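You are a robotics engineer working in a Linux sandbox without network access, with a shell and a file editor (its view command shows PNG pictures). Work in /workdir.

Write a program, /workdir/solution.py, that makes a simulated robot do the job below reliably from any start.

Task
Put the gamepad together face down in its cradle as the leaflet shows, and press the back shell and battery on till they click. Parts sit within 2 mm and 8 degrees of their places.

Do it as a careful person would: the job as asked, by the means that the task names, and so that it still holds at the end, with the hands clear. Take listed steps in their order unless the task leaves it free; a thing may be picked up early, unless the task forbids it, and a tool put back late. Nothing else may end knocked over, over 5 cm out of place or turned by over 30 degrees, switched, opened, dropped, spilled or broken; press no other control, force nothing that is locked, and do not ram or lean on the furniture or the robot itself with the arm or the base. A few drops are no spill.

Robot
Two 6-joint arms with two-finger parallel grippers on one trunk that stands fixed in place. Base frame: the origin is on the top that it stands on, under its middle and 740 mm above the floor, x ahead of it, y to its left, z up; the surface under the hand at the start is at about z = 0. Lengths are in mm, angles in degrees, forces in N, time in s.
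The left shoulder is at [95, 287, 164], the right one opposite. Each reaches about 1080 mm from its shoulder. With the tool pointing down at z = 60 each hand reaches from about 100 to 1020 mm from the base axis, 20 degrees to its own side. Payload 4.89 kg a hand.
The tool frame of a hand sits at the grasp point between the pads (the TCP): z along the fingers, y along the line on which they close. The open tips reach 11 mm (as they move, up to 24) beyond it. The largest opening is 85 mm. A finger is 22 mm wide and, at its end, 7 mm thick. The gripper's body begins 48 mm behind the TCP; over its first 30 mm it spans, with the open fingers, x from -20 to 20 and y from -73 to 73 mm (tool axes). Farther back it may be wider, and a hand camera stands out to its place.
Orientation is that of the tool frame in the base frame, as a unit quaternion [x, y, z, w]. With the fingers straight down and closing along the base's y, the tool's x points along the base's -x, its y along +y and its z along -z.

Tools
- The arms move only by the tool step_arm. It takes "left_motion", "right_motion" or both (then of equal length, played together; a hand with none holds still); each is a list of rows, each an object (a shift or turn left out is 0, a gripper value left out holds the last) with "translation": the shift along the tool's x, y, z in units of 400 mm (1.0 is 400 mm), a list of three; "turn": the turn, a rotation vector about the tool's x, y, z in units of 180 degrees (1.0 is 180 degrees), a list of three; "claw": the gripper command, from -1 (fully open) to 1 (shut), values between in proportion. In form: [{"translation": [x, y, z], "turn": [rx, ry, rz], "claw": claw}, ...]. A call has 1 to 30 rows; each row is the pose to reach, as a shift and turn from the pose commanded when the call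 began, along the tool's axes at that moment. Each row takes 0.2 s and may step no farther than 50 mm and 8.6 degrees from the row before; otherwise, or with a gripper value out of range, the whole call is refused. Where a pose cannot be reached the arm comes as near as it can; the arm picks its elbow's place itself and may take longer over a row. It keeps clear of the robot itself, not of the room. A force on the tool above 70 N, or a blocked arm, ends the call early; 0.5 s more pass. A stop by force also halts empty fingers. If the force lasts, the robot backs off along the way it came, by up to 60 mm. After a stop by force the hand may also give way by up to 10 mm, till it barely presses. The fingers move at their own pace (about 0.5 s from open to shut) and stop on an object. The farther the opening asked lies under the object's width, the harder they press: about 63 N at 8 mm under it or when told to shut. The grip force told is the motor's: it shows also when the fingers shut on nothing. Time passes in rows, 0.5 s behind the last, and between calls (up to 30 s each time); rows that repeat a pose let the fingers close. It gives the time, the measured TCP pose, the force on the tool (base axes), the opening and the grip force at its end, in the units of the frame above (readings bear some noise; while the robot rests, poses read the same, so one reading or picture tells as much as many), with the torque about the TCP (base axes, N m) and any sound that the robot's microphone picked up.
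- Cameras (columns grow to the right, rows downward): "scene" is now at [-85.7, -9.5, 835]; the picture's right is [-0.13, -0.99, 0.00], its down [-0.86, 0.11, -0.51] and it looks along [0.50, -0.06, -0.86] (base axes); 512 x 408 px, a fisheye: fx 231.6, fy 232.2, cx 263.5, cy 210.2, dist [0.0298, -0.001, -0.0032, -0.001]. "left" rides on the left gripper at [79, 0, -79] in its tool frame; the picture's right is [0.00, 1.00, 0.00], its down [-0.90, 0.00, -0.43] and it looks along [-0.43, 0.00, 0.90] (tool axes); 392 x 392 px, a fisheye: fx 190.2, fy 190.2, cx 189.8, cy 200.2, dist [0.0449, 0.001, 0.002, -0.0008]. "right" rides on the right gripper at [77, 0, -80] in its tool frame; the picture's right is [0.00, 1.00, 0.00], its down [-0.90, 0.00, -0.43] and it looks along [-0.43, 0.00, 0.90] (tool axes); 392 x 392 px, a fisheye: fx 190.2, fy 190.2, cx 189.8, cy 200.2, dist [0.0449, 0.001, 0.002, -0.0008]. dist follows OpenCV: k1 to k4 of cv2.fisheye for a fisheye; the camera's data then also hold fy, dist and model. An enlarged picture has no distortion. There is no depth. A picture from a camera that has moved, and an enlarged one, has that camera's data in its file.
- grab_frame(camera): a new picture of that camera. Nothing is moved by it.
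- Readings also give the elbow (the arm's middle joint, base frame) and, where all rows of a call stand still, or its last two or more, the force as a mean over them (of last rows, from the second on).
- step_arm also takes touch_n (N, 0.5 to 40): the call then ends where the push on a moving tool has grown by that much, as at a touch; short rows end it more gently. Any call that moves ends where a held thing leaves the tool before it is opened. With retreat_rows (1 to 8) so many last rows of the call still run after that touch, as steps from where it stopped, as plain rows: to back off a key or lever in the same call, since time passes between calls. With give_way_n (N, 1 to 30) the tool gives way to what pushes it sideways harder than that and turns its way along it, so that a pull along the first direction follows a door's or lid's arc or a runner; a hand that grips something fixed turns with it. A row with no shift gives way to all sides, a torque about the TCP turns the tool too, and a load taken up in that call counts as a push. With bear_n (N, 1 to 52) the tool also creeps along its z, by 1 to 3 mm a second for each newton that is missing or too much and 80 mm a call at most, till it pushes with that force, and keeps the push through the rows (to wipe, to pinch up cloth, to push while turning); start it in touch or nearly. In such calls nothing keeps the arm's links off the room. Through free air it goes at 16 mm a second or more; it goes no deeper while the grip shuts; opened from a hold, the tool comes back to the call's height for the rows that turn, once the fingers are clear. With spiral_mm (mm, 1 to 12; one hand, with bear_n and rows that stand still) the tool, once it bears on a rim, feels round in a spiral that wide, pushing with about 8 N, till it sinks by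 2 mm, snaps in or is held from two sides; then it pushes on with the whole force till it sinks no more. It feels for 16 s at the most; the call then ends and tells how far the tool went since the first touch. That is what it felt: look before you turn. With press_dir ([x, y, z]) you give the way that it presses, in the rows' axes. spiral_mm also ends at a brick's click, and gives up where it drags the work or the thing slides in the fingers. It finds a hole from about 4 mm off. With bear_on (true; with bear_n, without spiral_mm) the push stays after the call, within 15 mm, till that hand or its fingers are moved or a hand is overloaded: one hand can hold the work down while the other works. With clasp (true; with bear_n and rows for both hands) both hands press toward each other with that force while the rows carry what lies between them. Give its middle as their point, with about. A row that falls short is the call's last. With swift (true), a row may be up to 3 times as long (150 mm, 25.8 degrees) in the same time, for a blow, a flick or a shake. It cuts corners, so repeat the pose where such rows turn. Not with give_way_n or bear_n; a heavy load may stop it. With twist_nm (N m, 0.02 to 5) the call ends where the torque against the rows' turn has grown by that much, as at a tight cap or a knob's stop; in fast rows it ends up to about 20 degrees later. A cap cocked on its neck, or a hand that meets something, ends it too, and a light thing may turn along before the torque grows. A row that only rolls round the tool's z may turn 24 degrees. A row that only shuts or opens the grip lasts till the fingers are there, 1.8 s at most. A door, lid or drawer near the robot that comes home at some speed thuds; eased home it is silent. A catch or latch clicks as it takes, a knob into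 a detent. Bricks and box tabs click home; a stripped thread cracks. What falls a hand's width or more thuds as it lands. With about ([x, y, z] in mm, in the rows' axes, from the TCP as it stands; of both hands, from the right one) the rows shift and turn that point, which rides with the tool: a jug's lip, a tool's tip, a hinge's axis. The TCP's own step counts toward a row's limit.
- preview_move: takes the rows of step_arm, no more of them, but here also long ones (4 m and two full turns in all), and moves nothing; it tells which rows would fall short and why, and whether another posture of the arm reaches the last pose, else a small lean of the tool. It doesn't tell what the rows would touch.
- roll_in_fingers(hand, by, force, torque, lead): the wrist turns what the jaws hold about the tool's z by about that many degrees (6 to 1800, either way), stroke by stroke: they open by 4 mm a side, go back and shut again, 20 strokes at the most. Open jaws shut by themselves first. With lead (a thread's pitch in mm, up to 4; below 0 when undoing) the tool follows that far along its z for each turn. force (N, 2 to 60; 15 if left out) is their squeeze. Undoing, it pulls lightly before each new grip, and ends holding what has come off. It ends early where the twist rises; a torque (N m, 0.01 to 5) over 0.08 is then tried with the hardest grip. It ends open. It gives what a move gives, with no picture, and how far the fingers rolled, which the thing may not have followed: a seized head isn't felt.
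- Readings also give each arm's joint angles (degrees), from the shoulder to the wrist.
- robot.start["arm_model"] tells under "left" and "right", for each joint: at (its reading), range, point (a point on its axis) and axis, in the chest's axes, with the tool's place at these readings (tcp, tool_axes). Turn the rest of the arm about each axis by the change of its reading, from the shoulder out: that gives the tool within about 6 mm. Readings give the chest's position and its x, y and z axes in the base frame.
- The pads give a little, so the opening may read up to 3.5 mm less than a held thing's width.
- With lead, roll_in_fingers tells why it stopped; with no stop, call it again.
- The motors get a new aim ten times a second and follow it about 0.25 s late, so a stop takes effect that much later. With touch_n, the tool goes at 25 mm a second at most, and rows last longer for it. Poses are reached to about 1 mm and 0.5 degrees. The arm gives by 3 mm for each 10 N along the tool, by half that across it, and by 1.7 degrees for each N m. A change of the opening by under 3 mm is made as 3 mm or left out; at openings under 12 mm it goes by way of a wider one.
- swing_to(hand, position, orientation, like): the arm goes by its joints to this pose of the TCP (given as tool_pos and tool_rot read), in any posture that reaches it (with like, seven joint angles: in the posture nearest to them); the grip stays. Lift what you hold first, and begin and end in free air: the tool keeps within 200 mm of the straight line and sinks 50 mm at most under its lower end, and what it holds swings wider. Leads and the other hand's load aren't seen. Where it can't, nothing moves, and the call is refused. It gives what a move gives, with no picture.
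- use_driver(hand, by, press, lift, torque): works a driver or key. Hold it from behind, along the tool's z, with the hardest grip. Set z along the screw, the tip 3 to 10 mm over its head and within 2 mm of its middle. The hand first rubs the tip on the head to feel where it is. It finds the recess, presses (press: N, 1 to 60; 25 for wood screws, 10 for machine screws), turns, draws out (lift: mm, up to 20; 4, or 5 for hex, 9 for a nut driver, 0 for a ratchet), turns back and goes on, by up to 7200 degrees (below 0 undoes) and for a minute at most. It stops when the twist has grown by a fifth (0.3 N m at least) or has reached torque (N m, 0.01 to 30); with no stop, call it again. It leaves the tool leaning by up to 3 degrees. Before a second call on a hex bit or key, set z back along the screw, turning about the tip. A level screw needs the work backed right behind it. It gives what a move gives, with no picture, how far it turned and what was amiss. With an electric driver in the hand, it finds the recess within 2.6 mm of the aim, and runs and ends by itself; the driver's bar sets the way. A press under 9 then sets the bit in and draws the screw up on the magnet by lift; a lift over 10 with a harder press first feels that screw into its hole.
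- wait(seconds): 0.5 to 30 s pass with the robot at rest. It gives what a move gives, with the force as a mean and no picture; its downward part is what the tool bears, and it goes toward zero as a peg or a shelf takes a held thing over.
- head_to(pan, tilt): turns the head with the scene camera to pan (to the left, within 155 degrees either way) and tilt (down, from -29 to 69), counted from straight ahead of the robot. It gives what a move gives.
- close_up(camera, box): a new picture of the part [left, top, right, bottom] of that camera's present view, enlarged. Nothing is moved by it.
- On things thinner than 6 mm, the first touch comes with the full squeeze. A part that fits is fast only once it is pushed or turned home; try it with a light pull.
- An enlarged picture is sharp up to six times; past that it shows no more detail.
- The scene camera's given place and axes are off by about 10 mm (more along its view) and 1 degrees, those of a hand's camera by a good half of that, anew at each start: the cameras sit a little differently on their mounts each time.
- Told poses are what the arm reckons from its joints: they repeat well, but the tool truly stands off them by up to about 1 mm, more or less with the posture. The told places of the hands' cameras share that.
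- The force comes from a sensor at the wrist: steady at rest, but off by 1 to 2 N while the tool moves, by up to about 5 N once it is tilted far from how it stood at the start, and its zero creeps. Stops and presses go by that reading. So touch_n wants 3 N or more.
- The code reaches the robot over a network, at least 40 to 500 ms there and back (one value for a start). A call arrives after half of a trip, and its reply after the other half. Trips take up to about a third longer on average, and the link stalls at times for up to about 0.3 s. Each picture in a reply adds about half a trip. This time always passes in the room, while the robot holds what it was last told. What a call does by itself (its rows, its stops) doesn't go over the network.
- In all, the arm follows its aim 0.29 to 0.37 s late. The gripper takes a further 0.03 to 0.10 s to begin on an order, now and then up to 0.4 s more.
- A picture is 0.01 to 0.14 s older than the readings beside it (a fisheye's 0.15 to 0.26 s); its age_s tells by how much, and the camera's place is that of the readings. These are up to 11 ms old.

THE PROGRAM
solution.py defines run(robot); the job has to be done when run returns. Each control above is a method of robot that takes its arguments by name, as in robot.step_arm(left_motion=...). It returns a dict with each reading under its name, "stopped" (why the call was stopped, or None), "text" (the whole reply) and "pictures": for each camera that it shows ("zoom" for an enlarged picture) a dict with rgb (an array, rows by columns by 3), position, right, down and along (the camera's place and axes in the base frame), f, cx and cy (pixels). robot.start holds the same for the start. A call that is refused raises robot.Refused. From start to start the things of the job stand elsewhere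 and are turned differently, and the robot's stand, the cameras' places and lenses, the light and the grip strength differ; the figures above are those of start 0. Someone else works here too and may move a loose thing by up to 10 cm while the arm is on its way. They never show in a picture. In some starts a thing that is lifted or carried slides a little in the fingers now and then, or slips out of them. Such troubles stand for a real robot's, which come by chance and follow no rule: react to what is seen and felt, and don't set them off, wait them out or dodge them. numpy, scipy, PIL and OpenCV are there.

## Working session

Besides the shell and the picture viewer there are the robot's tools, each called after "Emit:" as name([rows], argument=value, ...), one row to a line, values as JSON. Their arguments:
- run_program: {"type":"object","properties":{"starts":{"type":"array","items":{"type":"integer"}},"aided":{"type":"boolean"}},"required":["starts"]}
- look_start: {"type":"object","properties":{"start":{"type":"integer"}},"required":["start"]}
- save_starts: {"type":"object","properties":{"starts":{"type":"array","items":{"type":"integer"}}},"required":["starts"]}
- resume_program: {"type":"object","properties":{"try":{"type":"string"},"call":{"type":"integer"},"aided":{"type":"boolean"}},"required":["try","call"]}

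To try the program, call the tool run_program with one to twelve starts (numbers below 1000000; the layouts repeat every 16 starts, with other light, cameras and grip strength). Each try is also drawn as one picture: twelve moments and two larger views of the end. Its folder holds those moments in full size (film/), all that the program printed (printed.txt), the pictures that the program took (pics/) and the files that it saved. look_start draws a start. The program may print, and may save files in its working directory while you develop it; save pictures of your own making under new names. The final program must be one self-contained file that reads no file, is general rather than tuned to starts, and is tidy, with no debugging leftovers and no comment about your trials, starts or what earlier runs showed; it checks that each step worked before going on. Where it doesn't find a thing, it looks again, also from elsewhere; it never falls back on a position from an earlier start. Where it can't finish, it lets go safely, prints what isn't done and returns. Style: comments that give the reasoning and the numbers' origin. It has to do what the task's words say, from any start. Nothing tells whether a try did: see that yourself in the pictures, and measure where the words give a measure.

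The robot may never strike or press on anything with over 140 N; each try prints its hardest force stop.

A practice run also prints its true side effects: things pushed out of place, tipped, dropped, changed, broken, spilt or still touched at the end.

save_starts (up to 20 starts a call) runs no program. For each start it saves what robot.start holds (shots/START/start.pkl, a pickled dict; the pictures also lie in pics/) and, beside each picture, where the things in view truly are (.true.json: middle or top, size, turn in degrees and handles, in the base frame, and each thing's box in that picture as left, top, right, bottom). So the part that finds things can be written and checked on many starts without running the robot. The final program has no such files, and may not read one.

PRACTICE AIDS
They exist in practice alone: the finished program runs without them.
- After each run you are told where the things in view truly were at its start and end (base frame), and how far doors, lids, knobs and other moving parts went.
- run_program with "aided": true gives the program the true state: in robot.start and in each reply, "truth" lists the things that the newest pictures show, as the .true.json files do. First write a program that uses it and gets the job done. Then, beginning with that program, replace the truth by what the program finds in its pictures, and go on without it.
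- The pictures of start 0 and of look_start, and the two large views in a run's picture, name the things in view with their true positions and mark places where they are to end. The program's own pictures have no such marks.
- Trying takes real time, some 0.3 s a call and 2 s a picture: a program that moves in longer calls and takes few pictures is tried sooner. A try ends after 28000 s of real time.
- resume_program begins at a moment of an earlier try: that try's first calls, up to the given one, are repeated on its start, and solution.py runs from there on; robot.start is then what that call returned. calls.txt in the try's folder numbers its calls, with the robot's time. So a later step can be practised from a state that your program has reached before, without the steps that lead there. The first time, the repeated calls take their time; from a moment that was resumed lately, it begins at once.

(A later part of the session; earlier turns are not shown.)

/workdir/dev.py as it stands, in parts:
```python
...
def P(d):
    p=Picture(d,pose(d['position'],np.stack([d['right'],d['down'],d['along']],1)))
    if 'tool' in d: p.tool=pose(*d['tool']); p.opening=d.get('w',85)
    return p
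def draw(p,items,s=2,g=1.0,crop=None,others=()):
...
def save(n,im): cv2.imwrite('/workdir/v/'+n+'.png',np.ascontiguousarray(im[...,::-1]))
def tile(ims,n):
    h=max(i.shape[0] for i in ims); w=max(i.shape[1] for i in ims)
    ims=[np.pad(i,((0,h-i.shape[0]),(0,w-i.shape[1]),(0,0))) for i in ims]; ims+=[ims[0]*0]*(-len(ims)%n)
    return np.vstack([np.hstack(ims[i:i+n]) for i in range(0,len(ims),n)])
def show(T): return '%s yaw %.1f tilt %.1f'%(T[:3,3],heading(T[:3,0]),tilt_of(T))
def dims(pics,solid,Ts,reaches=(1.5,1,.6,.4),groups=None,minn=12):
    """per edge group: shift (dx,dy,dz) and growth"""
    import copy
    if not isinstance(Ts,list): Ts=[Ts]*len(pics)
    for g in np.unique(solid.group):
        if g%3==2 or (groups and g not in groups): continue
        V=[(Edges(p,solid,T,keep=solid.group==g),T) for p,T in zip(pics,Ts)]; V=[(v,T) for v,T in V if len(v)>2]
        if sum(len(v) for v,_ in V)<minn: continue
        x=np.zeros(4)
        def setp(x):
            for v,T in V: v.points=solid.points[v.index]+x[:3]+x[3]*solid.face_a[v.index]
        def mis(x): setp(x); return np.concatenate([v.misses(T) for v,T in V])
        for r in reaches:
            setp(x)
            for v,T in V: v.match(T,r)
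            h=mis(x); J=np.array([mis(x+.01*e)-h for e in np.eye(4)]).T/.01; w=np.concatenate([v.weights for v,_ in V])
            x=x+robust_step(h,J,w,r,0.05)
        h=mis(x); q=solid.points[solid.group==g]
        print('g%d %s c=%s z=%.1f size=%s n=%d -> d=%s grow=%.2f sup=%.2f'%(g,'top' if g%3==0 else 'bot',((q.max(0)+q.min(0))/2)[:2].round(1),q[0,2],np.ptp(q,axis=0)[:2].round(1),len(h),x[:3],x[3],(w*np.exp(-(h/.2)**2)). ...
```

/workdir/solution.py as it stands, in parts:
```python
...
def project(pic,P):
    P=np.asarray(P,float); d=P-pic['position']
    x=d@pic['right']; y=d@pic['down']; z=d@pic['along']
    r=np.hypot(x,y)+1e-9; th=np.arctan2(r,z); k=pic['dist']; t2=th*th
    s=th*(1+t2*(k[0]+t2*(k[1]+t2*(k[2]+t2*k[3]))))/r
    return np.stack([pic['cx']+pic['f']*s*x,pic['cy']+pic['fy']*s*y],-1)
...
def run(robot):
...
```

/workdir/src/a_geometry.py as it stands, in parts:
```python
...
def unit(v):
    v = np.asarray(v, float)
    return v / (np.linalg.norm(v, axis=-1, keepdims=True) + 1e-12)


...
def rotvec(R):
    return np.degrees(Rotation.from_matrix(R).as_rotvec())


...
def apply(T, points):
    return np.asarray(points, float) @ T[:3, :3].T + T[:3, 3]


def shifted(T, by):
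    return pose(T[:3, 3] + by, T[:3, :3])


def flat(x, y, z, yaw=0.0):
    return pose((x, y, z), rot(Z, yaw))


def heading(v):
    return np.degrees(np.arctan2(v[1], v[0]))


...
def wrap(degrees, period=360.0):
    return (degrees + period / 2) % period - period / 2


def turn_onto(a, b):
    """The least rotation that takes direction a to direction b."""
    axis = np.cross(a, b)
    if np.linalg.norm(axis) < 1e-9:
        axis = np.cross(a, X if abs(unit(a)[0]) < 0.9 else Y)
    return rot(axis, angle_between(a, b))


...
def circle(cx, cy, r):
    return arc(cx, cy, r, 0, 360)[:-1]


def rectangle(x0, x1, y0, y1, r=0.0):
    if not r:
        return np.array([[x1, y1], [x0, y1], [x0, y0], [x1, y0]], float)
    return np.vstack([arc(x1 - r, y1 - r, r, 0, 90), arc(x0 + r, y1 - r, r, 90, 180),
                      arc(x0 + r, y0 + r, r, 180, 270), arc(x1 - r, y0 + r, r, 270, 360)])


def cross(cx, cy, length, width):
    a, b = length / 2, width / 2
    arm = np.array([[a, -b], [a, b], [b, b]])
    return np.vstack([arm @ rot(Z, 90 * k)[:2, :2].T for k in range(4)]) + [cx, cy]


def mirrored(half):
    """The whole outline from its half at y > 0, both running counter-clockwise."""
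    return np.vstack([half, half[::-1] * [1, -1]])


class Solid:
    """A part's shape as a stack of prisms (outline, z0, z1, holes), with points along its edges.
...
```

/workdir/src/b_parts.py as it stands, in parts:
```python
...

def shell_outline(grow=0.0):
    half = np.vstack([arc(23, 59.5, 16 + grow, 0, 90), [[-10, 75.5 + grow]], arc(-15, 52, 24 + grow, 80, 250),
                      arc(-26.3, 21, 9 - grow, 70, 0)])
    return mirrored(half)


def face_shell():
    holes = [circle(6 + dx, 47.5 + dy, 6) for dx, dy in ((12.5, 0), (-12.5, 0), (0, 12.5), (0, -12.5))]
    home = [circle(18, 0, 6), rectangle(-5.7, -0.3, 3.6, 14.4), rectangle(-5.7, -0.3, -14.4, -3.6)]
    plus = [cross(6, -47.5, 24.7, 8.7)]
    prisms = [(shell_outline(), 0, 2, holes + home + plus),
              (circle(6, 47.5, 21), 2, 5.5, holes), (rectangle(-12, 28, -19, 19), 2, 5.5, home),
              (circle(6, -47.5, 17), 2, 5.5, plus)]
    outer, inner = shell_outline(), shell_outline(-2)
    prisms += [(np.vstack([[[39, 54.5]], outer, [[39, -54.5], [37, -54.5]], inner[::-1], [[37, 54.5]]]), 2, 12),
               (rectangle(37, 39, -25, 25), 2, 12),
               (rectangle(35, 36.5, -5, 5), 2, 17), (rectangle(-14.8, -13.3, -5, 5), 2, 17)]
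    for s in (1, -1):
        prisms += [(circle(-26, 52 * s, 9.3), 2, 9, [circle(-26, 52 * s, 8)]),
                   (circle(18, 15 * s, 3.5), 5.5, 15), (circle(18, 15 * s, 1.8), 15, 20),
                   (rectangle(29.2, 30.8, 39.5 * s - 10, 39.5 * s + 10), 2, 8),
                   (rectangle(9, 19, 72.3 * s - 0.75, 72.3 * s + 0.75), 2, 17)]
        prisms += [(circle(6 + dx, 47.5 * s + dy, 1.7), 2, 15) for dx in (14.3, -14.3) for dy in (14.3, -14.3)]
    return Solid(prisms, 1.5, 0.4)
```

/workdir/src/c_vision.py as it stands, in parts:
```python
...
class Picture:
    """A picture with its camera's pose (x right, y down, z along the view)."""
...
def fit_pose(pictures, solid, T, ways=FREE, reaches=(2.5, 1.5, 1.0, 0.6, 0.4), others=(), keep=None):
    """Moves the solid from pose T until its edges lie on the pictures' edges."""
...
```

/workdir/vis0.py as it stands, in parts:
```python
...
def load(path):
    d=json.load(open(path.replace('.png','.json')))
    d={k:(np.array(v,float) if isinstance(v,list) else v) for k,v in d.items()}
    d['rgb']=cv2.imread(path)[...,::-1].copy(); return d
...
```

View /workdir/v/a.png

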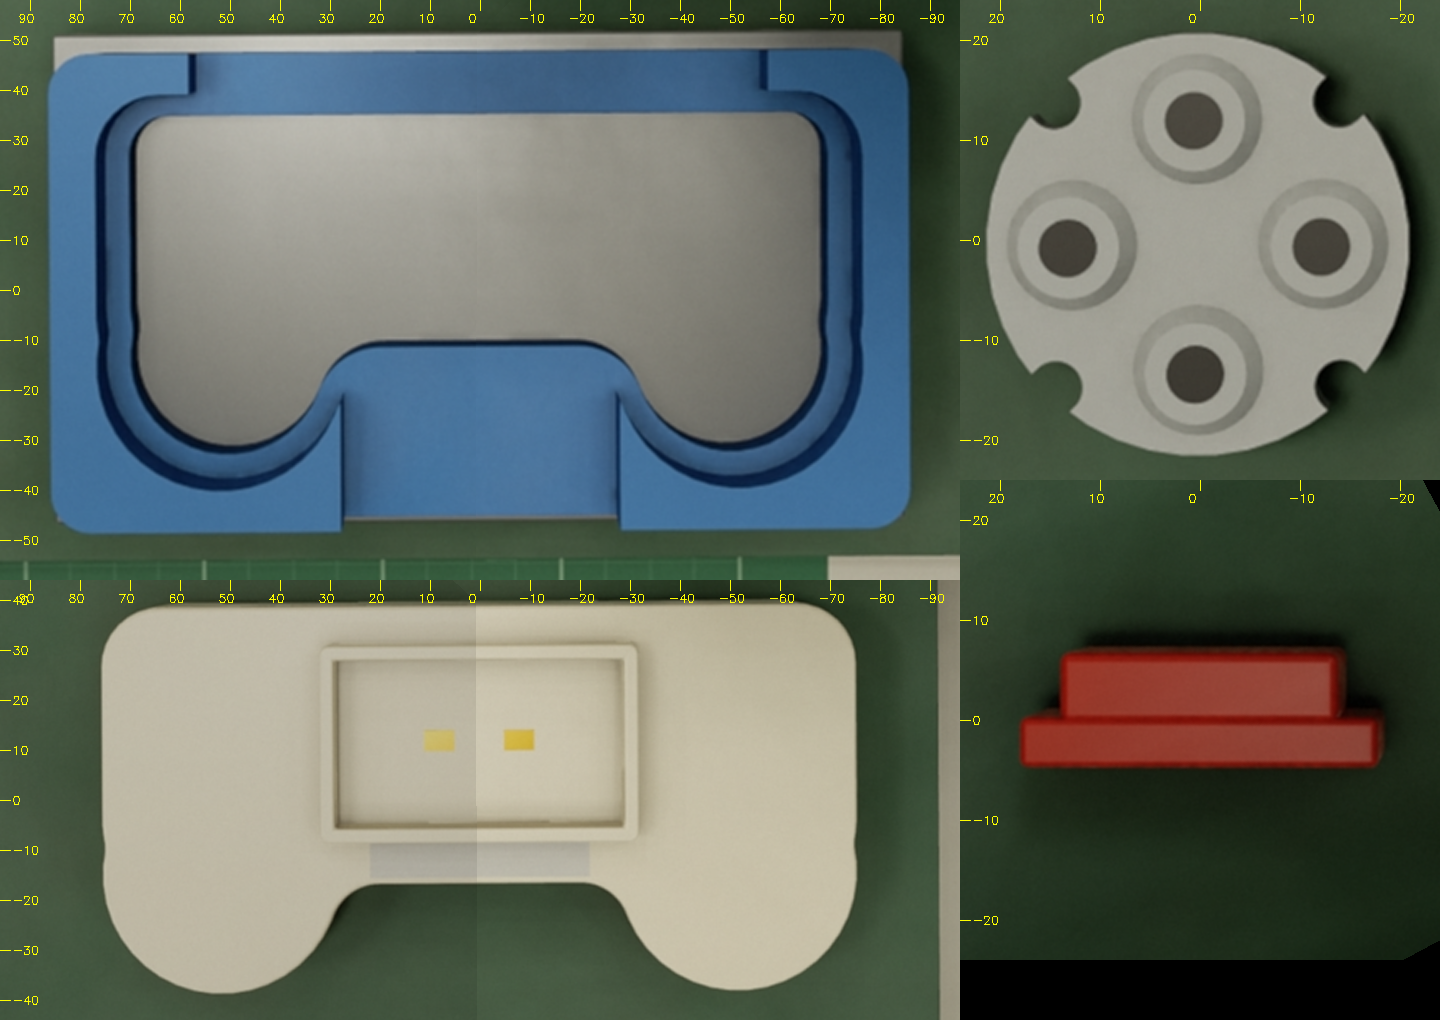

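```bash
cd /workdir; python3 - <<'E'
s=open('src/b_parts.py').read()
s=s[:s.index('def shell_outline')]+'''def shell_outline(grow=0.0):
    """Both shells' outline: x runs toward the shoulder keys, y to the left as it lies in the cradle."""
    return mirrored(np.vstack([arc(25, 62, 14 + grow, 0, 90), arc(-3, 62, 14 + grow, 90, 110),
                               arc(-15, 52, 24 + grow, 78, 248), arc(-26.9, 20.6, 9.9 - grow, 68, 0)]))


def face_shell():
    holes = [circle(6 + dx, 47.5 + dy, 6) for dx, dy in ((12.5, 0), (-12.5, 0), (0, 12.5), (0, -12.5))]
    home = [circle(18, 0, 6), rectangle(-5.6, -0.4, 3.7, 14.3), rectangle(-5.6, -0.4, -14.3, -3.7)]
    plus = [cross(6, -47.5, 24.6, 8.6)]
    wall = np.vstack([[[39, 54.5]], shell_outline(), [[39, -54.5], [37, -54.5]], shell_outline(-2)[::-1], [[37, 54.5]]])
    prisms = [(shell_outline(), 0, 2.5, holes + home + plus), (wall, 2.5, 10), (rectangle(37, 39, -25, 25), 2.5, 10),
              (circle(6, 47.5, 21), 2.5, 5, holes), (rectangle(-12, 28, -19, 19), 2.5, 5, home),
              (circle(6, -47.5, 17), 2.5, 5, plus),
              (rectangle(35.2, 36.7, -5, 5), 2.5, 14), (rectangle(-14.7, -13.2, -5, 5), 2.5, 14)]
    for s in (1, -1):
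        prisms += [(circle(-26, 52 * s, 9.2), 2.5, 9, [circle(-26, 52 * s, 8)]),
                   (circle(18, 15 * s, 3.5), 5, 15), (circle(18, 15 * s, 1.7), 15, 19.5),
                   (rectangle(29, 30.6, 39.5 * s - 10, 39.5 * s + 10), 2.5, 8),
                   (rectangle(7, 17, 73 * s - 0.75, 73 * s + 0.75), 2.5, 14)]
        prisms += [(circle(6 + dx, 47.5 * s + dy, 1.6), 2.5, 14.5) for dx in (14.2, -14.2) for dy in (14.2, -14.2)]
    return Solid(prisms, 1.5, 0.4)


def cradle():
    pocket = shell_outline(0.5)
    pocket = pocket[(pocket[:, 1] > 28)]
    cheek = np.vstack([[[39.5, 58], [48, 58]], arc(40, 78, 8, 0, 90), arc(-40, 78, 8, 90, 180), [[-48, 28]], pocket[::-1]])
    return Solid([(rectangle(-53, 53, -91, 91), 2, 6), (rectangle(-48, 48, -86, 86, 8), 6, 14, [shell_outline(-4.5)]),
                  (cheek, 14, 19), ((cheek * [1, -1])[::-1], 14, 19)], 1.5, 0.5)


def back_shell():
    return Solid([(shell_outline(), 0, 14), (rectangle(-7, 31, -31, 31, 1.5), 14, 18, [rectangle(-4.5, 28.5, -28.5, 28.5)])],
                 1.5, 0.4)


def circuit_board():
    return Solid([(rectangle(-20, 20, -66, 66, 6), 0, 1.6, [circle(10, 15, 2.25), circle(10, -15, 2.25)]),
                  (rectangle(-2.5, 10.5, -45, -27), 1.6, 4), (rectangle(-13.5, -2.5, -5.5, 5.5), 1.6, 2.8),
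                  (rectangle(-17.5, -12.5, 45.5, 54.5), 1.6, 5), (rectangle(-17.5, -12.5, -54.5, -45.5), 1.6, 5)], 1.0, 0.3)


def contact_pad():
    quarter = np.vstack([arc(0, 0, 21, -37, 37), arc(14.2, 14.2, 2.75, -30, -240)])
    outline = np.vstack([quarter @ rot(Z, 90 * k)[:2, :2].T for k in range(4)])
    domes = [(circle(dx, dy, r), z0, z1) for dx, dy in ((12.5, 0), (-12.5, 0), (0, 12.5), (0, -12.5))
             for r, z0, z1 in ((4.8, 2.5, 4.4), (2.8, 4.4, 5))]
    return Solid([(outline, 0, 2.5)] + domes, 1.0, 0.25)


def battery():
    return Solid([(rectangle(-16, 16, -28, 28, 1.5), 0, 14)], 1.0, 0.4)


def button():
    return Solid([(circle(0, 0, 4.6), 0, 0.8), (circle(0, 0, 5.5), 0.8, 8), (circle(0, 0, 6.8), 8, 13)], 0.8)


def motor():
    return Solid([(circle(0, 0, 6.5), 0, 0.8), (circle(0, 0, 7.4), 0.8, 13), (circle(0, 0, 5.8), 13, 18)], 0.8)


def cross_key():
    return Solid([(cross(0, 0, 23.6, 7.6), 0, 8), (circle(0, 0, 14.5), 8, 11.5), (circle(0, 0, 2.7), 11.5, 13)], 0.8)


def menu_strip():
    return Solid([(rectangle(-2.2, 2.2, 4.2, 13.8), 0, 8), (rectangle(-2.2, 2.2, -13.8, -4.2), 0, 8),
                  (rectangle(-6, 6, -16, 16), 8, 12)], 0.8)


def shoulder_key():
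    return Solid([(rectangle(-6, -1, -18, 18), 0, 10), (rectangle(-1, 6, -14, 14), 0, 9)], 0.8)
'''
open('src/b_parts.py','w').write(s)
s=open('dev.py').read()
s=s.replace("""        print('g%d %s c=%s z=%.1f size=%s n=%d -> d=%s grow=%.2f sup=%.2f'%(g,'top' if g%3==0 else 'bot',((q.max(0)+q.min(0))/2)[:2].round(1),q[0,2],np.ptp(q,axis=0)[:2].round(1),len(h),x[:3],x[3],(w*np.exp(-(h/.2)**2)).mean()))""",
"""        sup=(w*np.exp(-(h/.2)**2)).mean()
        if sup>.15 and abs(x).max()>.17: print(' %s c%.0f,%.0f z%.1f s%.0fx%.0f -> %.1f %.1f %.1f g%.2f s%.1f'%('T' if g%3==0 else 'B',*((q.max(0)+q.min(0))/2)[:2],q[0,2],*np.ptp(q,axis=0)[:2],*x,sup))""")
open('dev.py','w').write(s)
E
cat > m1.py <<'E'
from dev import *
import sys
C=pickle.load(open('C6.pkl','rb')); D=pickle.load(open('C7.pkl','rb'))
ims=[];ims2=[]
for name,S,T,src,ways in [('face',face_shell(),flat(401,214,16,10),C,UPRIGHT),('cradle',cradle(),flat(255,-10,10),C,LYING),('back',back_shell(),flat(395,-210,10),C,LYING),('board',circuit_board(),flat(300,-210,20),C,LYING),('pads',contact_pad(),flat(228,-145,19),C,LYING),('batt',battery(),flat(436,-56,10,-5),C,LYING),
  ('motor',motor(),flat(300,154,10),C,LYING),('pink',button(),flat(240,262,10),D,LYING),('cross',cross_key(),flat(87,-21,0,145),D,LYING),('strip',menu_strip(),flat(101,209,0,91),D,LYING),('key',shoulder_key(),flat(242,193,10,132),D,LYING)]:
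    if len(sys.argv)>1 and name not in sys.argv: continue
    pics=[P(d) for d in src[name]]
    f=fit_pose(pics,S,T,ways); print(name,show(f.T),'%.2f'%f.support)
    dims(pics,S,f.T,minn=25)
    k={'face':4,'cradle':2,'back':2,'board':4}.get(name,1)
    ims.append(draw(pics[k],[(S,f.T)],1.1,1.4) if src is C and name!='motor' else draw(pics[k],[(S,f.T)],2.0,1.6,88))
save('a',tile(ims,4))
E
python3 m1.py
```

```text
face [400.63 214.45  16.66] yaw 10.5 tilt 0.0 0.38
 T c39,0 z2.5 s0x107 -> 0.1 -0.0 -0.2 g0.06 s0.5
 B c0,0 z0.0 s78x152 -> 0.1 -0.0 -0.7 g-0.20 s0.6
 B c19,47 z0.0 s12x12 -> -0.1 0.3 -0.1 g-0.13 s0.4
 B c-6,47 z0.0 s12x12 -> -0.0 0.4 0.3 g0.04 s0.3
 B c6,60 z0.0 s12x12 -> -0.0 0.3 0.2 g0.05 s0.4
 B c6,35 z0.0 s12x12 -> -0.0 0.3 -0.1 g-0.10 s0.4
 B c18,-0 z0.0 s12x12 -> -0.0 -0.1 0.0 g-0.18 s0.5
 B c-3,-9 z0.0 s5x11 -> 0.0 -0.2 0.4 g-0.03 s0.5
 B c6,-48 z0.0 s25x25 -> 0.1 -0.4 -0.0 g-0.15 s0.5
 T c0,0 z10.0 s78x152 -> 0.0 -0.0 -0.2 g0.05 s0.3
 T c38,0 z10.0 s2x50 -> 0.0 0.4 -0.3 g-0.01 s0.4
 T c6,47 z5.0 s42x42 -> 0.0 0.2 0.0 g-0.01 s0.3
 T c19,47 z5.0 s12x12 -> 0.0 0.2 0.0 g0.00 s0.4
 T c-6,47 z5.0 s12x12 -> 0.1 0.3 0.0 g-0.01 s0.5
 T c6,60 z5.0 s12x12 -> 0.1 0.2 0.3 g0.01 s0.4
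 T c6,35 z5.0 s12x12 -> 0.0 0.3 0.1 g0.01 s0.5
 T c18,-0 z5.0 s12x12 -> -0.0 -0.1 0.3 g0.03 s0.5
 T c-3,9 z5.0 s5x11 -> 0.1 -0.2 0.1 g-0.01 s0.5
 T c6,-48 z5.0 s34x34 -> -0.0 -0.5 0.1 g0.00 s0.3
 T c6,-48 z5.0 s25x25 -> -0.0 -0.5 0.2 g-0.04 s0.5
 T c-14,0 z14.0 s2x10 -> -0.2 -0.9 0.7 g0.01 s0.3
 T c-26,52 z9.0 s18x18 -> -0.3 0.7 -0.9 g0.34 s0.3
 T c-26,52 z9.0 s16x16 -> -0.3 0.8 -1.2 g-0.10 s0.3
 T c18,15 z19.5 s3x3 -> -1.2 0.0 0.7 g-0.76 s0.2
 T c30,40 z8.0 s2x20 -> -0.0 0.6 -0.3 g0.06 s0.3
 T c12,73 z14.0 s10x2 -> 0.9 0.2 -1.7 g0.37 s0.2
 T c20,62 z14.5 s3x3 -> -0.0 0.4 -0.2 g-0.52 s0.2
 T c20,33 z14.5 s3x3 -> -0.3 -0.0 0.8 g-0.36 s0.2
 T c-8,62 z14.5 s3x3 -> 0.1 0.2 0.1 g-0.59 s0.3
 T c-8,33 z14.5 s3x3 -> 0.0 0.4 0.1 g-0.58 s0.2
 T c-26,-52 z9.0 s18x18 -> -0.9 -0.2 -0.9 g-0.39 s0.3
 T c-26,-52 z9.0 s16x16 -> -0.5 -0.9 -1.2 g-0.11 s0.4
 T c18,-15 z19.5 s3x3 -> -1.0 0.1 0.7 g-0.74 s0.3
 T c30,-40 z8.0 s2x20 -> -0.1 0.5 -1.8 g-0.03 s0.2
 T c12,-73 z14.0 s10x2 -> 0.2 -0.2 0.1 g0.35 s0.3
 T c20,-33 z14.5 s3x3 -> -0.0 -0.4 0.1 g-0.58 s0.3
 T c20,-62 z14.5 s3x3 -> -0.1 -0.3 0.2 g-0.53 s0.3
 T c-8,-33 z14.5 s3x3 -> 0.1 -0.4 0.0 g-0.60 s0.2
 T c-8,-62 z14.5 s3x3 -> 0.0 -0.1 0.3 g-0.36 s0.2
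cradle [254.74  -9.8   10.  ] yaw 0.3 tilt 0.0 0.33
 T c0,0 z6.0 s106x182 -> 0.1 -1.7 1.5 g-1.50 s0.4
 B c0,0 z2.0 s106x182 -> -0.7 0.5 -0.3 g0.24 s0.4
 T c0,1 z14.0 s96x114 -> -0.0 0.0 -1.0 g-0.01 s0.4
 T c0,0 z14.0 s69x143 -> 0.0 0.0 -1.3 g-0.51 s0.4
back [ 394.81 -209.64   10.  ] yaw 0.3 tilt 0.0 0.40
 T c0,0 z14.0 s78x152 -> 0.0 -0.1 -0.3 g-0.11 s0.4
 T c12,0 z18.0 s33x57 -> 0.1 -0.0 -0.2 g-0.28 s0.2
board [ 299.85 -209.71   20.  ] yaw 0.4 tilt 0.0 0.53
 T c0,0 z1.6 s40x132 -> 0.0 -0.1 -0.3 g-0.02 s0.5
 B c0,0 z0.0 s40x132 -> 0.0 0.0 1.3 g0.01 s0.7
 T c10,15 z1.6 s4x4 -> 0.1 0.1 -0.4 g0.01 s0.5
 B c10,15 z0.0 s4x4 -> 0.1 0.1 1.3 g0.05 s0.7
 T c10,-15 z1.6 s4x4 -> 0.1 0.0 -0.3 g0.00 s0.5
 B c10,-15 z0.0 s4x4 -> 0.1 0.1 1.2 g-0.01 s0.6
 T c4,-36 z4.0 s13x18 -> 0.1 0.0 -0.3 g-0.11 s0.4
 T c-8,0 z2.8 s11x11 -> 0.0 0.0 -0.3 g0.11 s0.4
 T c-15,50 z5.0 s5x9 -> 0.0 0.0 -0.4 g-0.01 s0.5
 T c-15,-50 z5.0 s5x9 -> 0.0 0.0 -0.3 g0.07 s0.5
pads [ 227.52 -144.73   19.  ] yaw 0.3 tilt 0.0 0.48
 T c-0,-0 z2.5 s42x42 -> 0.1 -0.0 0.2 g0.14 s0.5
 T c12,0 z4.4 s10x10 -> 0.1 -0.0 -0.2 g0.20 s0.3
 T c12,-0 z5.0 s6x6 -> 0.2 -0.0 -0.5 g0.03 s0.5
 T c-12,0 z4.4 s10x10 -> 0.1 -0.0 -0.1 g0.20 s0.3
 T c-13,-0 z5.0 s6x6 -> 0.1 -0.0 -0.5 g0.04 s0.5
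 T c0,12 z4.4 s10x10 -> 0.1 0.0 -0.1 g0.22 s0.3
 T c-0,12 z5.0 s6x6 -> 0.1 -0.0 -0.5 g0.05 s0.5
 T c0,-12 z4.4 s10x10 -> -0.1 0.0 -1.4 g0.26 s0.2
 T c-0,-12 z5.0 s6x6 -> 0.1 -0.0 -0.4 g0.03 s0.5
batt [436.14 -55.55  10.  ] yaw -5.3 tilt 0.0 0.27
 T c0,0 z14.0 s32x56 -> -0.4 -0.1 -1.1 g-0.19 s0.4
 B c0,0 z0.0 s32x56 -> 0.9 -0.4 -3.2 g-1.18 s0.5
motor [299.5  154.32  10.  ] yaw -1.1 tilt 0.0 0.45
 B c0,0 z0.0 s13x13 -> -0.0 0.3 0.6 g0.76 s0.5
 T c-0,0 z13.0 s15x15 -> -0.1 -0.2 0.5 g0.20 s0.5
 B c-0,0 z0.8 s15x15 -> 0.2 -0.4 -0.4 g-0.22 s0.3
 T c-0,0 z18.0 s12x12 -> -0.0 -0.2 0.3 g0.24 s0.5
pink [239.33 262.23  10.  ] yaw -0.2 tilt 0.0 0.40
 B c-0,0 z0.8 s11x11 -> 0.0 -0.3 0.8 g0.28 s0.6
 T c-0,0 z13.0 s14x14 -> -0.1 0.0 0.3 g0.28 s0.6
 B c-0,0 z8.0 s14x14 -> -0.1 -0.4 0.5 g0.03 s0.4
cross [ 86.67 -20.51   0.  ] yaw 145.2 tilt 0.0 0.35
 B c-0,-0 z0.0 s24x24 -> -0.2 0.2 0.8 g-0.09 s0.2
 T c-0,0 z11.5 s29x29 -> -0.1 -0.0 0.2 g0.00 s0.4
 T c-0,0 z13.0 s5x5 -> -0.1 -0.1 -0.1 g-0.17 s0.3
strip [100.79 209.34   0.  ] yaw 91.1 tilt 0.0 0.35
 B c0,-9 z0.0 s4x10 -> 0.2 -0.4 2.1 g0.18 s0.3
 T c0,0 z12.0 s12x32 -> 0.1 -0.1 -0.1 g-0.18 s0.4
key [240.87 193.91  10.  ] yaw 132.4 tilt 0.0 0.33
 T c-4,0 z10.0 s5x36 -> 0.2 -0.0 0.0 g-0.15 s0.3
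 B c-4,0 z0.0 s5x36 -> -0.3 0.2 1.3 g0.12 s0.5
 T c3,0 z9.0 s7x28 -> -0.1 -0.1 0.6 g-0.04 s0.4
 B c3,0 z0.0 s7x28 -> -0.7 0.1 -0.3 g0.02 s0.6
```

View /workdir/v/a.png

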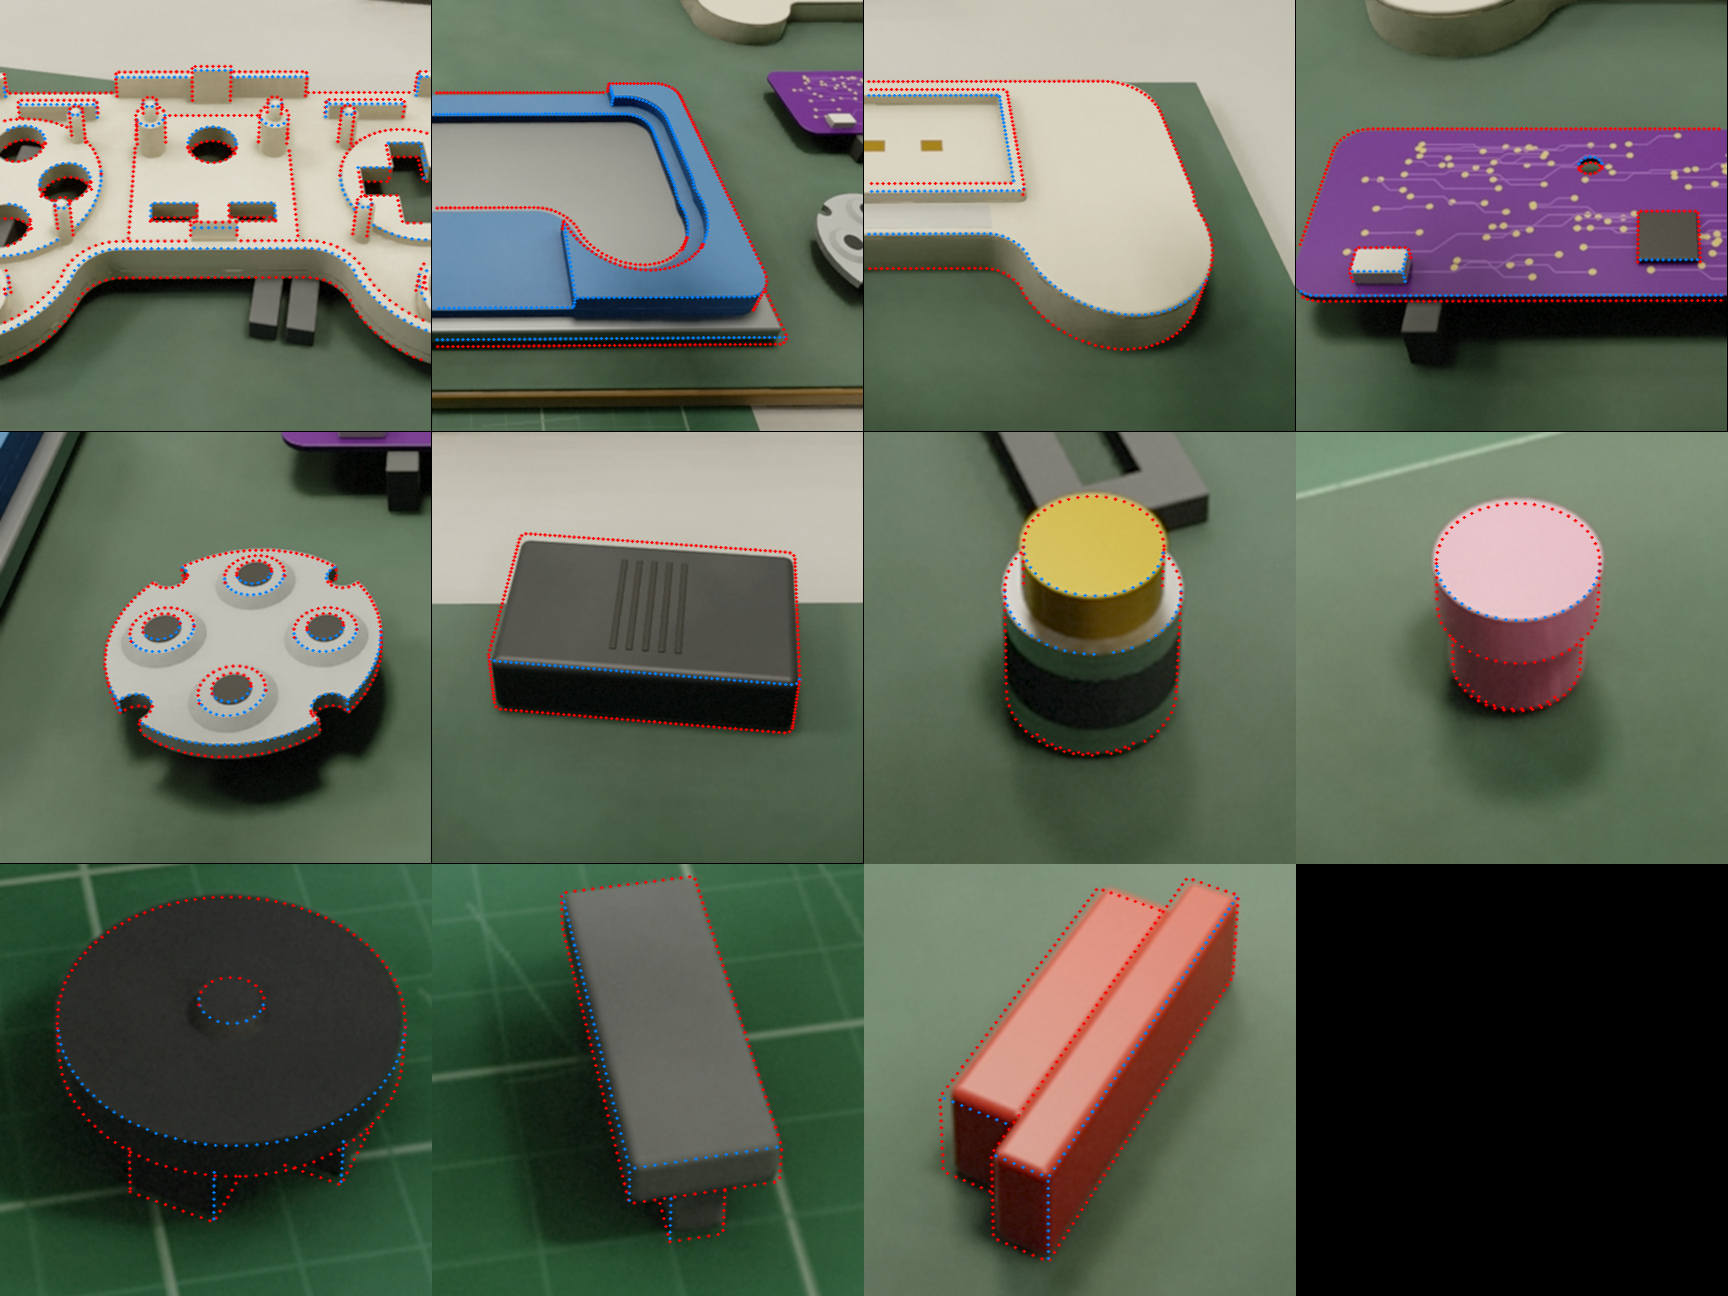

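```bash
cd /workdir
cat > src/d_arm.py <<'E'


# ---------------------------------------------------------------------------
# The arms
# ---------------------------------------------------------------------------

DOWN = np.diag([-1.0, 1.0, -1.0])    # fingers down, closing along y, camera on the robot's side
ROW_MM, ROW_DEG = 40.0, 7.5          # under step_arm's limits of 50 mm and 8.6 degrees a row
TRAVEL_Z = 110.0                     # TCP height that clears everything on the table but the leaflet
CAMERA_AT = np.array([77.0, 0.0, -80.0])     # a hand camera's nominal place in tool axes,
CAMERA_LEAN = 25.5                           # and its lean toward the fingers


class Failed(Exception):
    """A step that could not be done."""


class Lost(Failed):
    """The part is no longer between the fingers."""


def tool_rotation(yaw, pitch=0.0):
    """Fingers down, turned by yaw; with pitch > 0 the camera's side is raised."""
    return rot(Z, yaw) @ rot(Y, pitch) @ DOWN


def yaw_and_lean(R):
    """Splits a tool rotation into a turn about the vertical and the lean that remains."""
    lean = turn_onto(-Z, R[:, 2])
    yaw = heading((lean.T @ R @ DOWN)[:, 0])
    return yaw, rotvec(rot(Z, -yaw) @ R @ DOWN)


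def straight(start, end, step=ROW_MM):
    """Poses on the straight way to end, at most one row apart."""
    turn = rotvec(end[:3, :3] @ start[:3, :3].T)
    shift = end[:3, 3] - start[:3, 3]
    count = int(np.ceil(max(np.linalg.norm(shift) / step, np.linalg.norm(turn) / ROW_DEG, 1)))
    return [pose(start[:3, 3] + shift * k / count, rot(turn * k / count) @ start[:3, :3])
            for k in range(1, count + 1)]


class Chain:
    """An arm's kinematics, from the joint axes that the robot tells."""

    def __init__(self, model, chest):
        turning = [k for k, axis in enumerate(model['axis']) if np.any(axis)]
        self.turning = turning
        self.zero = np.array(model['at'], float)[turning]
        self.limits = np.array(model['range'], float)[turning]
        self.points = apply(chest, model['point'])[turning]
        self.axes = unit(np.array(model['axis'])[turning] @ chest[:3, :3].T)
        axes = Rotation.from_matrix(np.array(model['tool_axes']).T).as_matrix()
        self.tool = chest @ pose(model['tcp'], axes)
        self.base = self.points[0] * [1, 1, 0]

    def forward(self, joints):
        """The tool's pose, and each joint's point and axis."""
        T, points, axes = np.eye(4), np.empty((6, 3)), np.empty((6, 3))
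        for k in range(6):
            points[k], axes[k] = apply(T, self.points[k]), T[:3, :3] @ self.axes[k]
            R = cv2.Rodrigues(self.axes[k] * np.radians(joints[k] - self.zero[k]))[0]
            T = T @ pose(self.points[k] - R @ self.points[k], R)
        return T @ self.tool, points, axes

    def solve(self, target, joints):
        """The joints, near the given ones, that reach the target, with their points; else None."""
        for _ in range(12):
            T, points, axes = self.forward(joints)
            turn = cv2.Rodrigues(target[:3, :3] @ T[:3, :3].T)[0].ravel()
            error = np.r_[target[:3, 3] - T[:3, 3], 200 * turn]
            if np.abs(error).max() < 1.0:
                inside = (joints > self.limits[:, 0] + 2) & (joints < self.limits[:, 1] - 2)
                return (joints, points) if inside.all() else None
            jacobian = np.vstack([np.cross(axes, T[:3, 3] - points).T, 200 * axes.T])
            step = np.degrees(np.linalg.solve(jacobian.T @ jacobian + np.eye(6), jacobian.T @ error))
            joints = joints + step * min(1.0, 25 / np.abs(step).max())
        return None


class Rig:
    """The robot with its latest readings, and what is known of the room."""

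    def __init__(self, robot):
        self.robot = robot
        self.reading = robot.start
        self.wall_y = -540.0      # until the cradle is found: a wall may stand this near the right arm's foot
        self.left, self.right = Arm(self, 'left'), Arm(self, 'right')

    def call(self, tool, **arguments):
        reply = getattr(self.robot, tool)(**arguments)
        if 'left_tool_pos' in reply:
            self.reading = reply
        return reply


class Arm:
    def __init__(self, rig, side):
        self.rig, self.side = rig, side
        start = rig.robot.start
        chest = pose(start['chest position'], np.array(start['chest axes'], float).T)
        self.chain = Chain(start['arm_model'][side], chest)
        self.lens = start['pictures'][side]
        self.mount = pose(CAMERA_AT, rot(Y, -CAMERA_LEAN) @ rot(Z, 90))
        self.told_offsets = []
        self.correction = np.eye(4)
        self.calibrated = False

    def read(self, name):
        return self.rig.reading[self.side + '_' + name]

    @property
    def pose(self):
        return pose(self.read('tool_pos'), Rotation.from_quat(self.read('tool_rot')).as_matrix())

    @property
    def joints(self):
        return np.array(self.read('joint angles'), float)[self.chain.turning]

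    @property
    def opening(self):
        return float(self.read('grip_width'))

    # Planning

    def trace(self, poses, joints=None):
        """The joints at the end of these poses; None if one is out of reach or too near the room."""
        joints = self.joints if joints is None else joints
        for T in poses:
            solved = self.chain.solve(T, joints)
            if solved is None or not self.clear_of_room(T, solved[1]):
                return None
            joints = solved[0]
        return joints

    def clear_of_room(self, T, points):
        # The joints' housings are 60 mm in radius; 25 mm more are kept free.
        links = np.vstack([points[2:], points[2] + points[1] - points[0]])
        hand = apply(T, [[0, 0, 0], [0, 60, -60], [0, -60, -60], CAMERA_AT, [0, 0, -160]])
        if links[:, 1].min() < self.rig.wall_y + 85 or hand[:, 1].min() < self.rig.wall_y + 50:
            return False
        # The leaflet leans back from x = 480 on the table to x = 650 at its top, 265 mm up.
        for spots, radius in ((hand, 25), (points[3:], 70)):
            if ((spots[:, 2] < 265 + radius) & (spots[:, 0] > 480 + 0.64 * spots[:, 2] - radius)).any():
                return False
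        return True

    def sweep(self, start, end, whole_turns):
        """Poses on an arc round the arm's foot, so that the hand never cuts close to it."""
        a, b = start[:3, 3] - self.chain.base, end[:3, 3] - self.chain.base
        (yaw_a, lean_a), (yaw_b, lean_b) = yaw_and_lean(start[:3, :3]), yaw_and_lean(end[:3, :3])
        first = np.r_[np.hypot(*a[:2]), heading(a), a[2], yaw_a, lean_a]
        change = np.r_[np.hypot(*b[:2]), heading(b), b[2], yaw_b, lean_b] - first
        change[3] = wrap(change[3]) + 360 * whole_turns
        way = np.linalg.norm([change[0], np.radians(change[1]) * (first[0] + max(change[0], 0)), change[2]])
        count = int(np.ceil(max(way / ROW_MM, np.linalg.norm(change[3:]) / ROW_DEG, 1)))
        steps = first + np.arange(1, count + 1)[:, None] / count * change
        return [pose(self.chain.base + rot(Z, s[1]) @ [s[0], 0, s[2]], rot(Z, s[3]) @ rot(s[4:]) @ DOWN)
                for s in steps]

    def routes(self, start, end, height):
        """Ways from start to end: up, over and down, with the hand turning either way round."""
        for lift in (0, 70, 160):
            over_start, over_end = (shifted(T, Z * max(0, height + lift - T[2, 3])) for T in (start, end))
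            for whole_turns in (0, 1, -1):
                middle = self.sweep(over_start, over_end, whole_turns)
                yield straight(start, over_start)[:-1] + [over_start] + middle + straight(over_end, end)

    def plan(self, end, then=(), opening=None, height=TRAVEL_Z):
        """A way to end that the arm can go, and from which it can go on through the poses of then."""
        onward = [T for a, b in zip([end, *then], then) for T in straight(a, b)]
        previews = 0
        for route in self.routes(self.pose, end, height):
            if self.trace(route + onward) is not None:
                if self.self_clear(route + onward, opening):
                    return route
                previews += 1
                if previews == 2:
                    break
        return None

    def self_clear(self, poses, opening=None):
        """Asks the robot whether it would meet itself or its stand on the way."""
        stride = int(np.ceil(len(poses) / 30))
        reply = self.rig.call('preview_move', **{self.side + '_motion': self.rows(poses[::-stride][::-1], opening)})
        return 'fall short' not in reply['text']

    # Moving

    def rows(self, poses, opening=None):
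        back = inv(self.pose)
        rows = [{'translation': ((back @ T)[:3, 3] / 400).tolist(), 'turn': (rotvec((back @ T)[:3, :3]) / 180).tolist()}
                for T in poses]
        if opening is not None:
            for row in rows:
                row['claw'] = float(np.clip(1 - opening / 42.5, -1, 1))
        return rows

    def play(self, poses, opening=None, **options):
        """Goes through the poses; gives the reason if the robot stopped early."""
        while poses:
            # A call holds 30 rows, and a row's turn is counted from the call's start.
            count = 20 if len(poses) > 24 else len(poses)
            reply = self.rig.call('step_arm', **{self.side + '_motion': self.rows(poses[:count], opening)}, **options)
            if reply['stopped']:
                return reply['stopped']
            poses = poses[count:]
        return None

    def follow(self, poses, opening=None):
        """Goes through the poses in free air, and comes to rest so that a picture is of that place."""
        stopped = self.play(poses + poses[-1:] * 2, opening)
        if stopped:
            raise (Lost if 'left the' in stopped else Failed)(stopped)
        if np.linalg.norm(self.pose[:3, 3] - poses[-1][:3, 3]) > 8:
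            raise Failed('the %s arm fell short of its aim' % self.side)

    def move(self, end, opening=None, step=ROW_MM):
        self.follow(straight(self.pose, end, step), opening)

    def travel(self, end, opening=None, height=TRAVEL_Z):
        route = self.plan(end, opening=opening, height=height)
        if route is None:
            raise Failed('no way for the %s arm' % self.side)
        self.follow(route, opening)

    # The hand's camera

    def told_camera(self, data):
        axes = Rotation.from_matrix(np.stack([data['right'], data['down'], data['along']], 1)).as_matrix()
        return pose(data['position'], axes)

    def picture(self, data):
        """The picture with its camera's true pose.

        The told camera pose is finer than the told tool pose, but stands off it by a fixed shift.
        """
        told = self.told_camera(data)
        self.told_offsets.append(told[:3, 3] - apply(self.pose, CAMERA_AT))
        told = shifted(told, -np.mean(self.told_offsets, 0))
        picture = Picture(data, told @ self.correction)
        picture.told = told
        picture.tool, picture.opening = told @ inv(self.mount), self.opening
        return picture

    def grab(self):
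        return self.picture(self.rig.call('grab_frame', camera=self.side)['pictures'][self.side])

    def zoom(self, points, margin=5.0):
        """An enlarged picture that holds these points, with a margin (mm) round them."""
        wide = Picture(self.lens, self.pose @ self.mount @ self.correction)
        points = np.atleast_2d(points)
        pixels = wide.project(points)
        size = np.array(wide.rgb.shape[1::-1])
        # Past six times an enlarged picture shows no more detail.
        half = np.ptp(pixels, axis=0).max() / 2 + margin * wide.f[0] / np.linalg.norm(points.mean(0) - wide.eye)
        half = np.clip(half, size.min() / 12, size.min() / 2 - 1)
        centre = np.clip((pixels.min(0) + pixels.max(0)) / 2, half, size - half)
        box = [int(round(v)) for v in (*(centre - half), *(centre + half))]
        return self.picture(self.rig.call('close_up', camera=self.side, box=box)['pictures']['zoom'])

    def viewpoint(self, target, distance, yaw, pitch, above_fingers=15.0):
        """The tool pose from which the camera sees the target, some degrees off its axis, clear of the fingers."""
        R = tool_rotation(yaw, pitch)
        sight = R @ rot(Y, above_fingers - CAMERA_LEAN) @ Z
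        return pose(np.asarray(target) - distance * sight - R @ CAMERA_AT, R)
E
cat > build.sh <<'E'
#!/bin/bash
# build.sh [test file]: src parts + test run() -> solution.py ; without argument uses src/z_run.py
cd /workdir
if [ -n "$1" ]; then cat src/[a-y]_*.py "$@" > solution.py; else cat src/[a-z]_*.py > solution.py; fi
python3 -m py_compile solution.py
E
chmod +x build.sh
python3 - <<'E'
from dev import *
s=pickle.load(open('shots/2/start.pkl','rb'))
class R: start=s
rig=Rig(R)
a=rig.right
print(a.pose@a.mount, a.told_camera(s['pictures']['right']))
for side,pts in (('right',[(228,-310),(228,-245),(228,-210),(228,-110),(228,-45),(300,-310),(300,-110),(395,-310),(255,-110),(177,-166),(79,-134),(58,-110),(133,-166),(12,283),(364,404)]),):
  a=getattr(rig,side); rig.wall_y=-2000
  for p in pts:
    T=pose([*p,42],tool_rotation(0)); r=a.sweep(a.pose,T,0); t=time.time(); q=a.trace(r); dt=time.time()-t
    if q is None: print(p,None); continue
    _,pp,_=a.chain.forward(q); print(p,q.round(),'elbow',pp[2].round(),(pp[2]+pp[1]-pp[0]).round(),'%.3f'%dt)
E
```

```text
[[  -0.      0.9     0.43  471.7 ]
 [   1.      0.      0.   -116.45]
 [  -0.      0.43   -0.9   374.6 ]
 [   0.      0.      0.      1.  ]] [[  -0.      0.9     0.43  469.8 ]
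 [   1.      0.      0.   -116.8 ]
 [  -0.      0.43   -0.9   373.8 ]
 [   0.      0.      0.      1.  ]]
(228, -310) None
(228, -245) [ 13. -27. 158. 131.  90.  13.] elbow [-128. -455.  544.] [-159. -320.  544.] 0.014
(228, -210) [ 22. -19. 155. 136.  90.  22.] elbow [ -73. -465.  565.] [-124. -337.  565.] 0.015
(228, -110) [ 39.  -3. 144. 141.  90.  39.] elbow [  38. -429.  589.] [ -49. -322.  589.] 0.017
(228, -45) [ 47.   5. 135. 141.  90.  47.] elbow [  82. -386.  587.] [ -18. -292.  587.] 0.022
(300, -310) [ -6. -20. 156. 135.  90.  -6.] elbow [ -87. -398.  562.] [ -73. -261.  562.] 0.018
(300, -110) [ 32.   3. 138. 141.  90.  32.] elbow [  75. -402.  589.] [   1. -286.  589.] 0.014
(395, -310) [ -4.  -3. 144. 141.  90.  -4.] elbow [  40. -412.  589.] [  50. -274.  589.] 0.018
(255, -110) [ 36.  -1. 142. 141.  90.  36.] elbow [  52. -417.  589.] [ -30. -306.  589.] 0.018
(177, -166) [ 37. -17. 154. 137.  90.  37.] elbow [ -42. -487.  571.] [-125. -377.  571.] 0.018
(79, -134) [ 58. -15. 153. 138.  90.  58.] elbow [  -4. -511.  574.] [-122. -438.  574.] 0.026
(58, -110) [ 65. -10. 150. 139.  90.  65.] elbow [  21. -486.  582.] [-103. -427.  582.] 0.027
(133, -166) [ 43. -20. 156. 135.  90.  43.] elbow [ -53. -517.  562.] [-148. -417.  562.] 0.021
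(12, 283) [ 83.  38.  85. 123.  90.  83.] elbow [  85. -158.  498.] [ -52. -141.  498.] 0.026
(364, 404) [ 61.  64.  36. 100.  90.  61.] elbow [239. -83. 351.] [119. -16. 351.] 0.029
```

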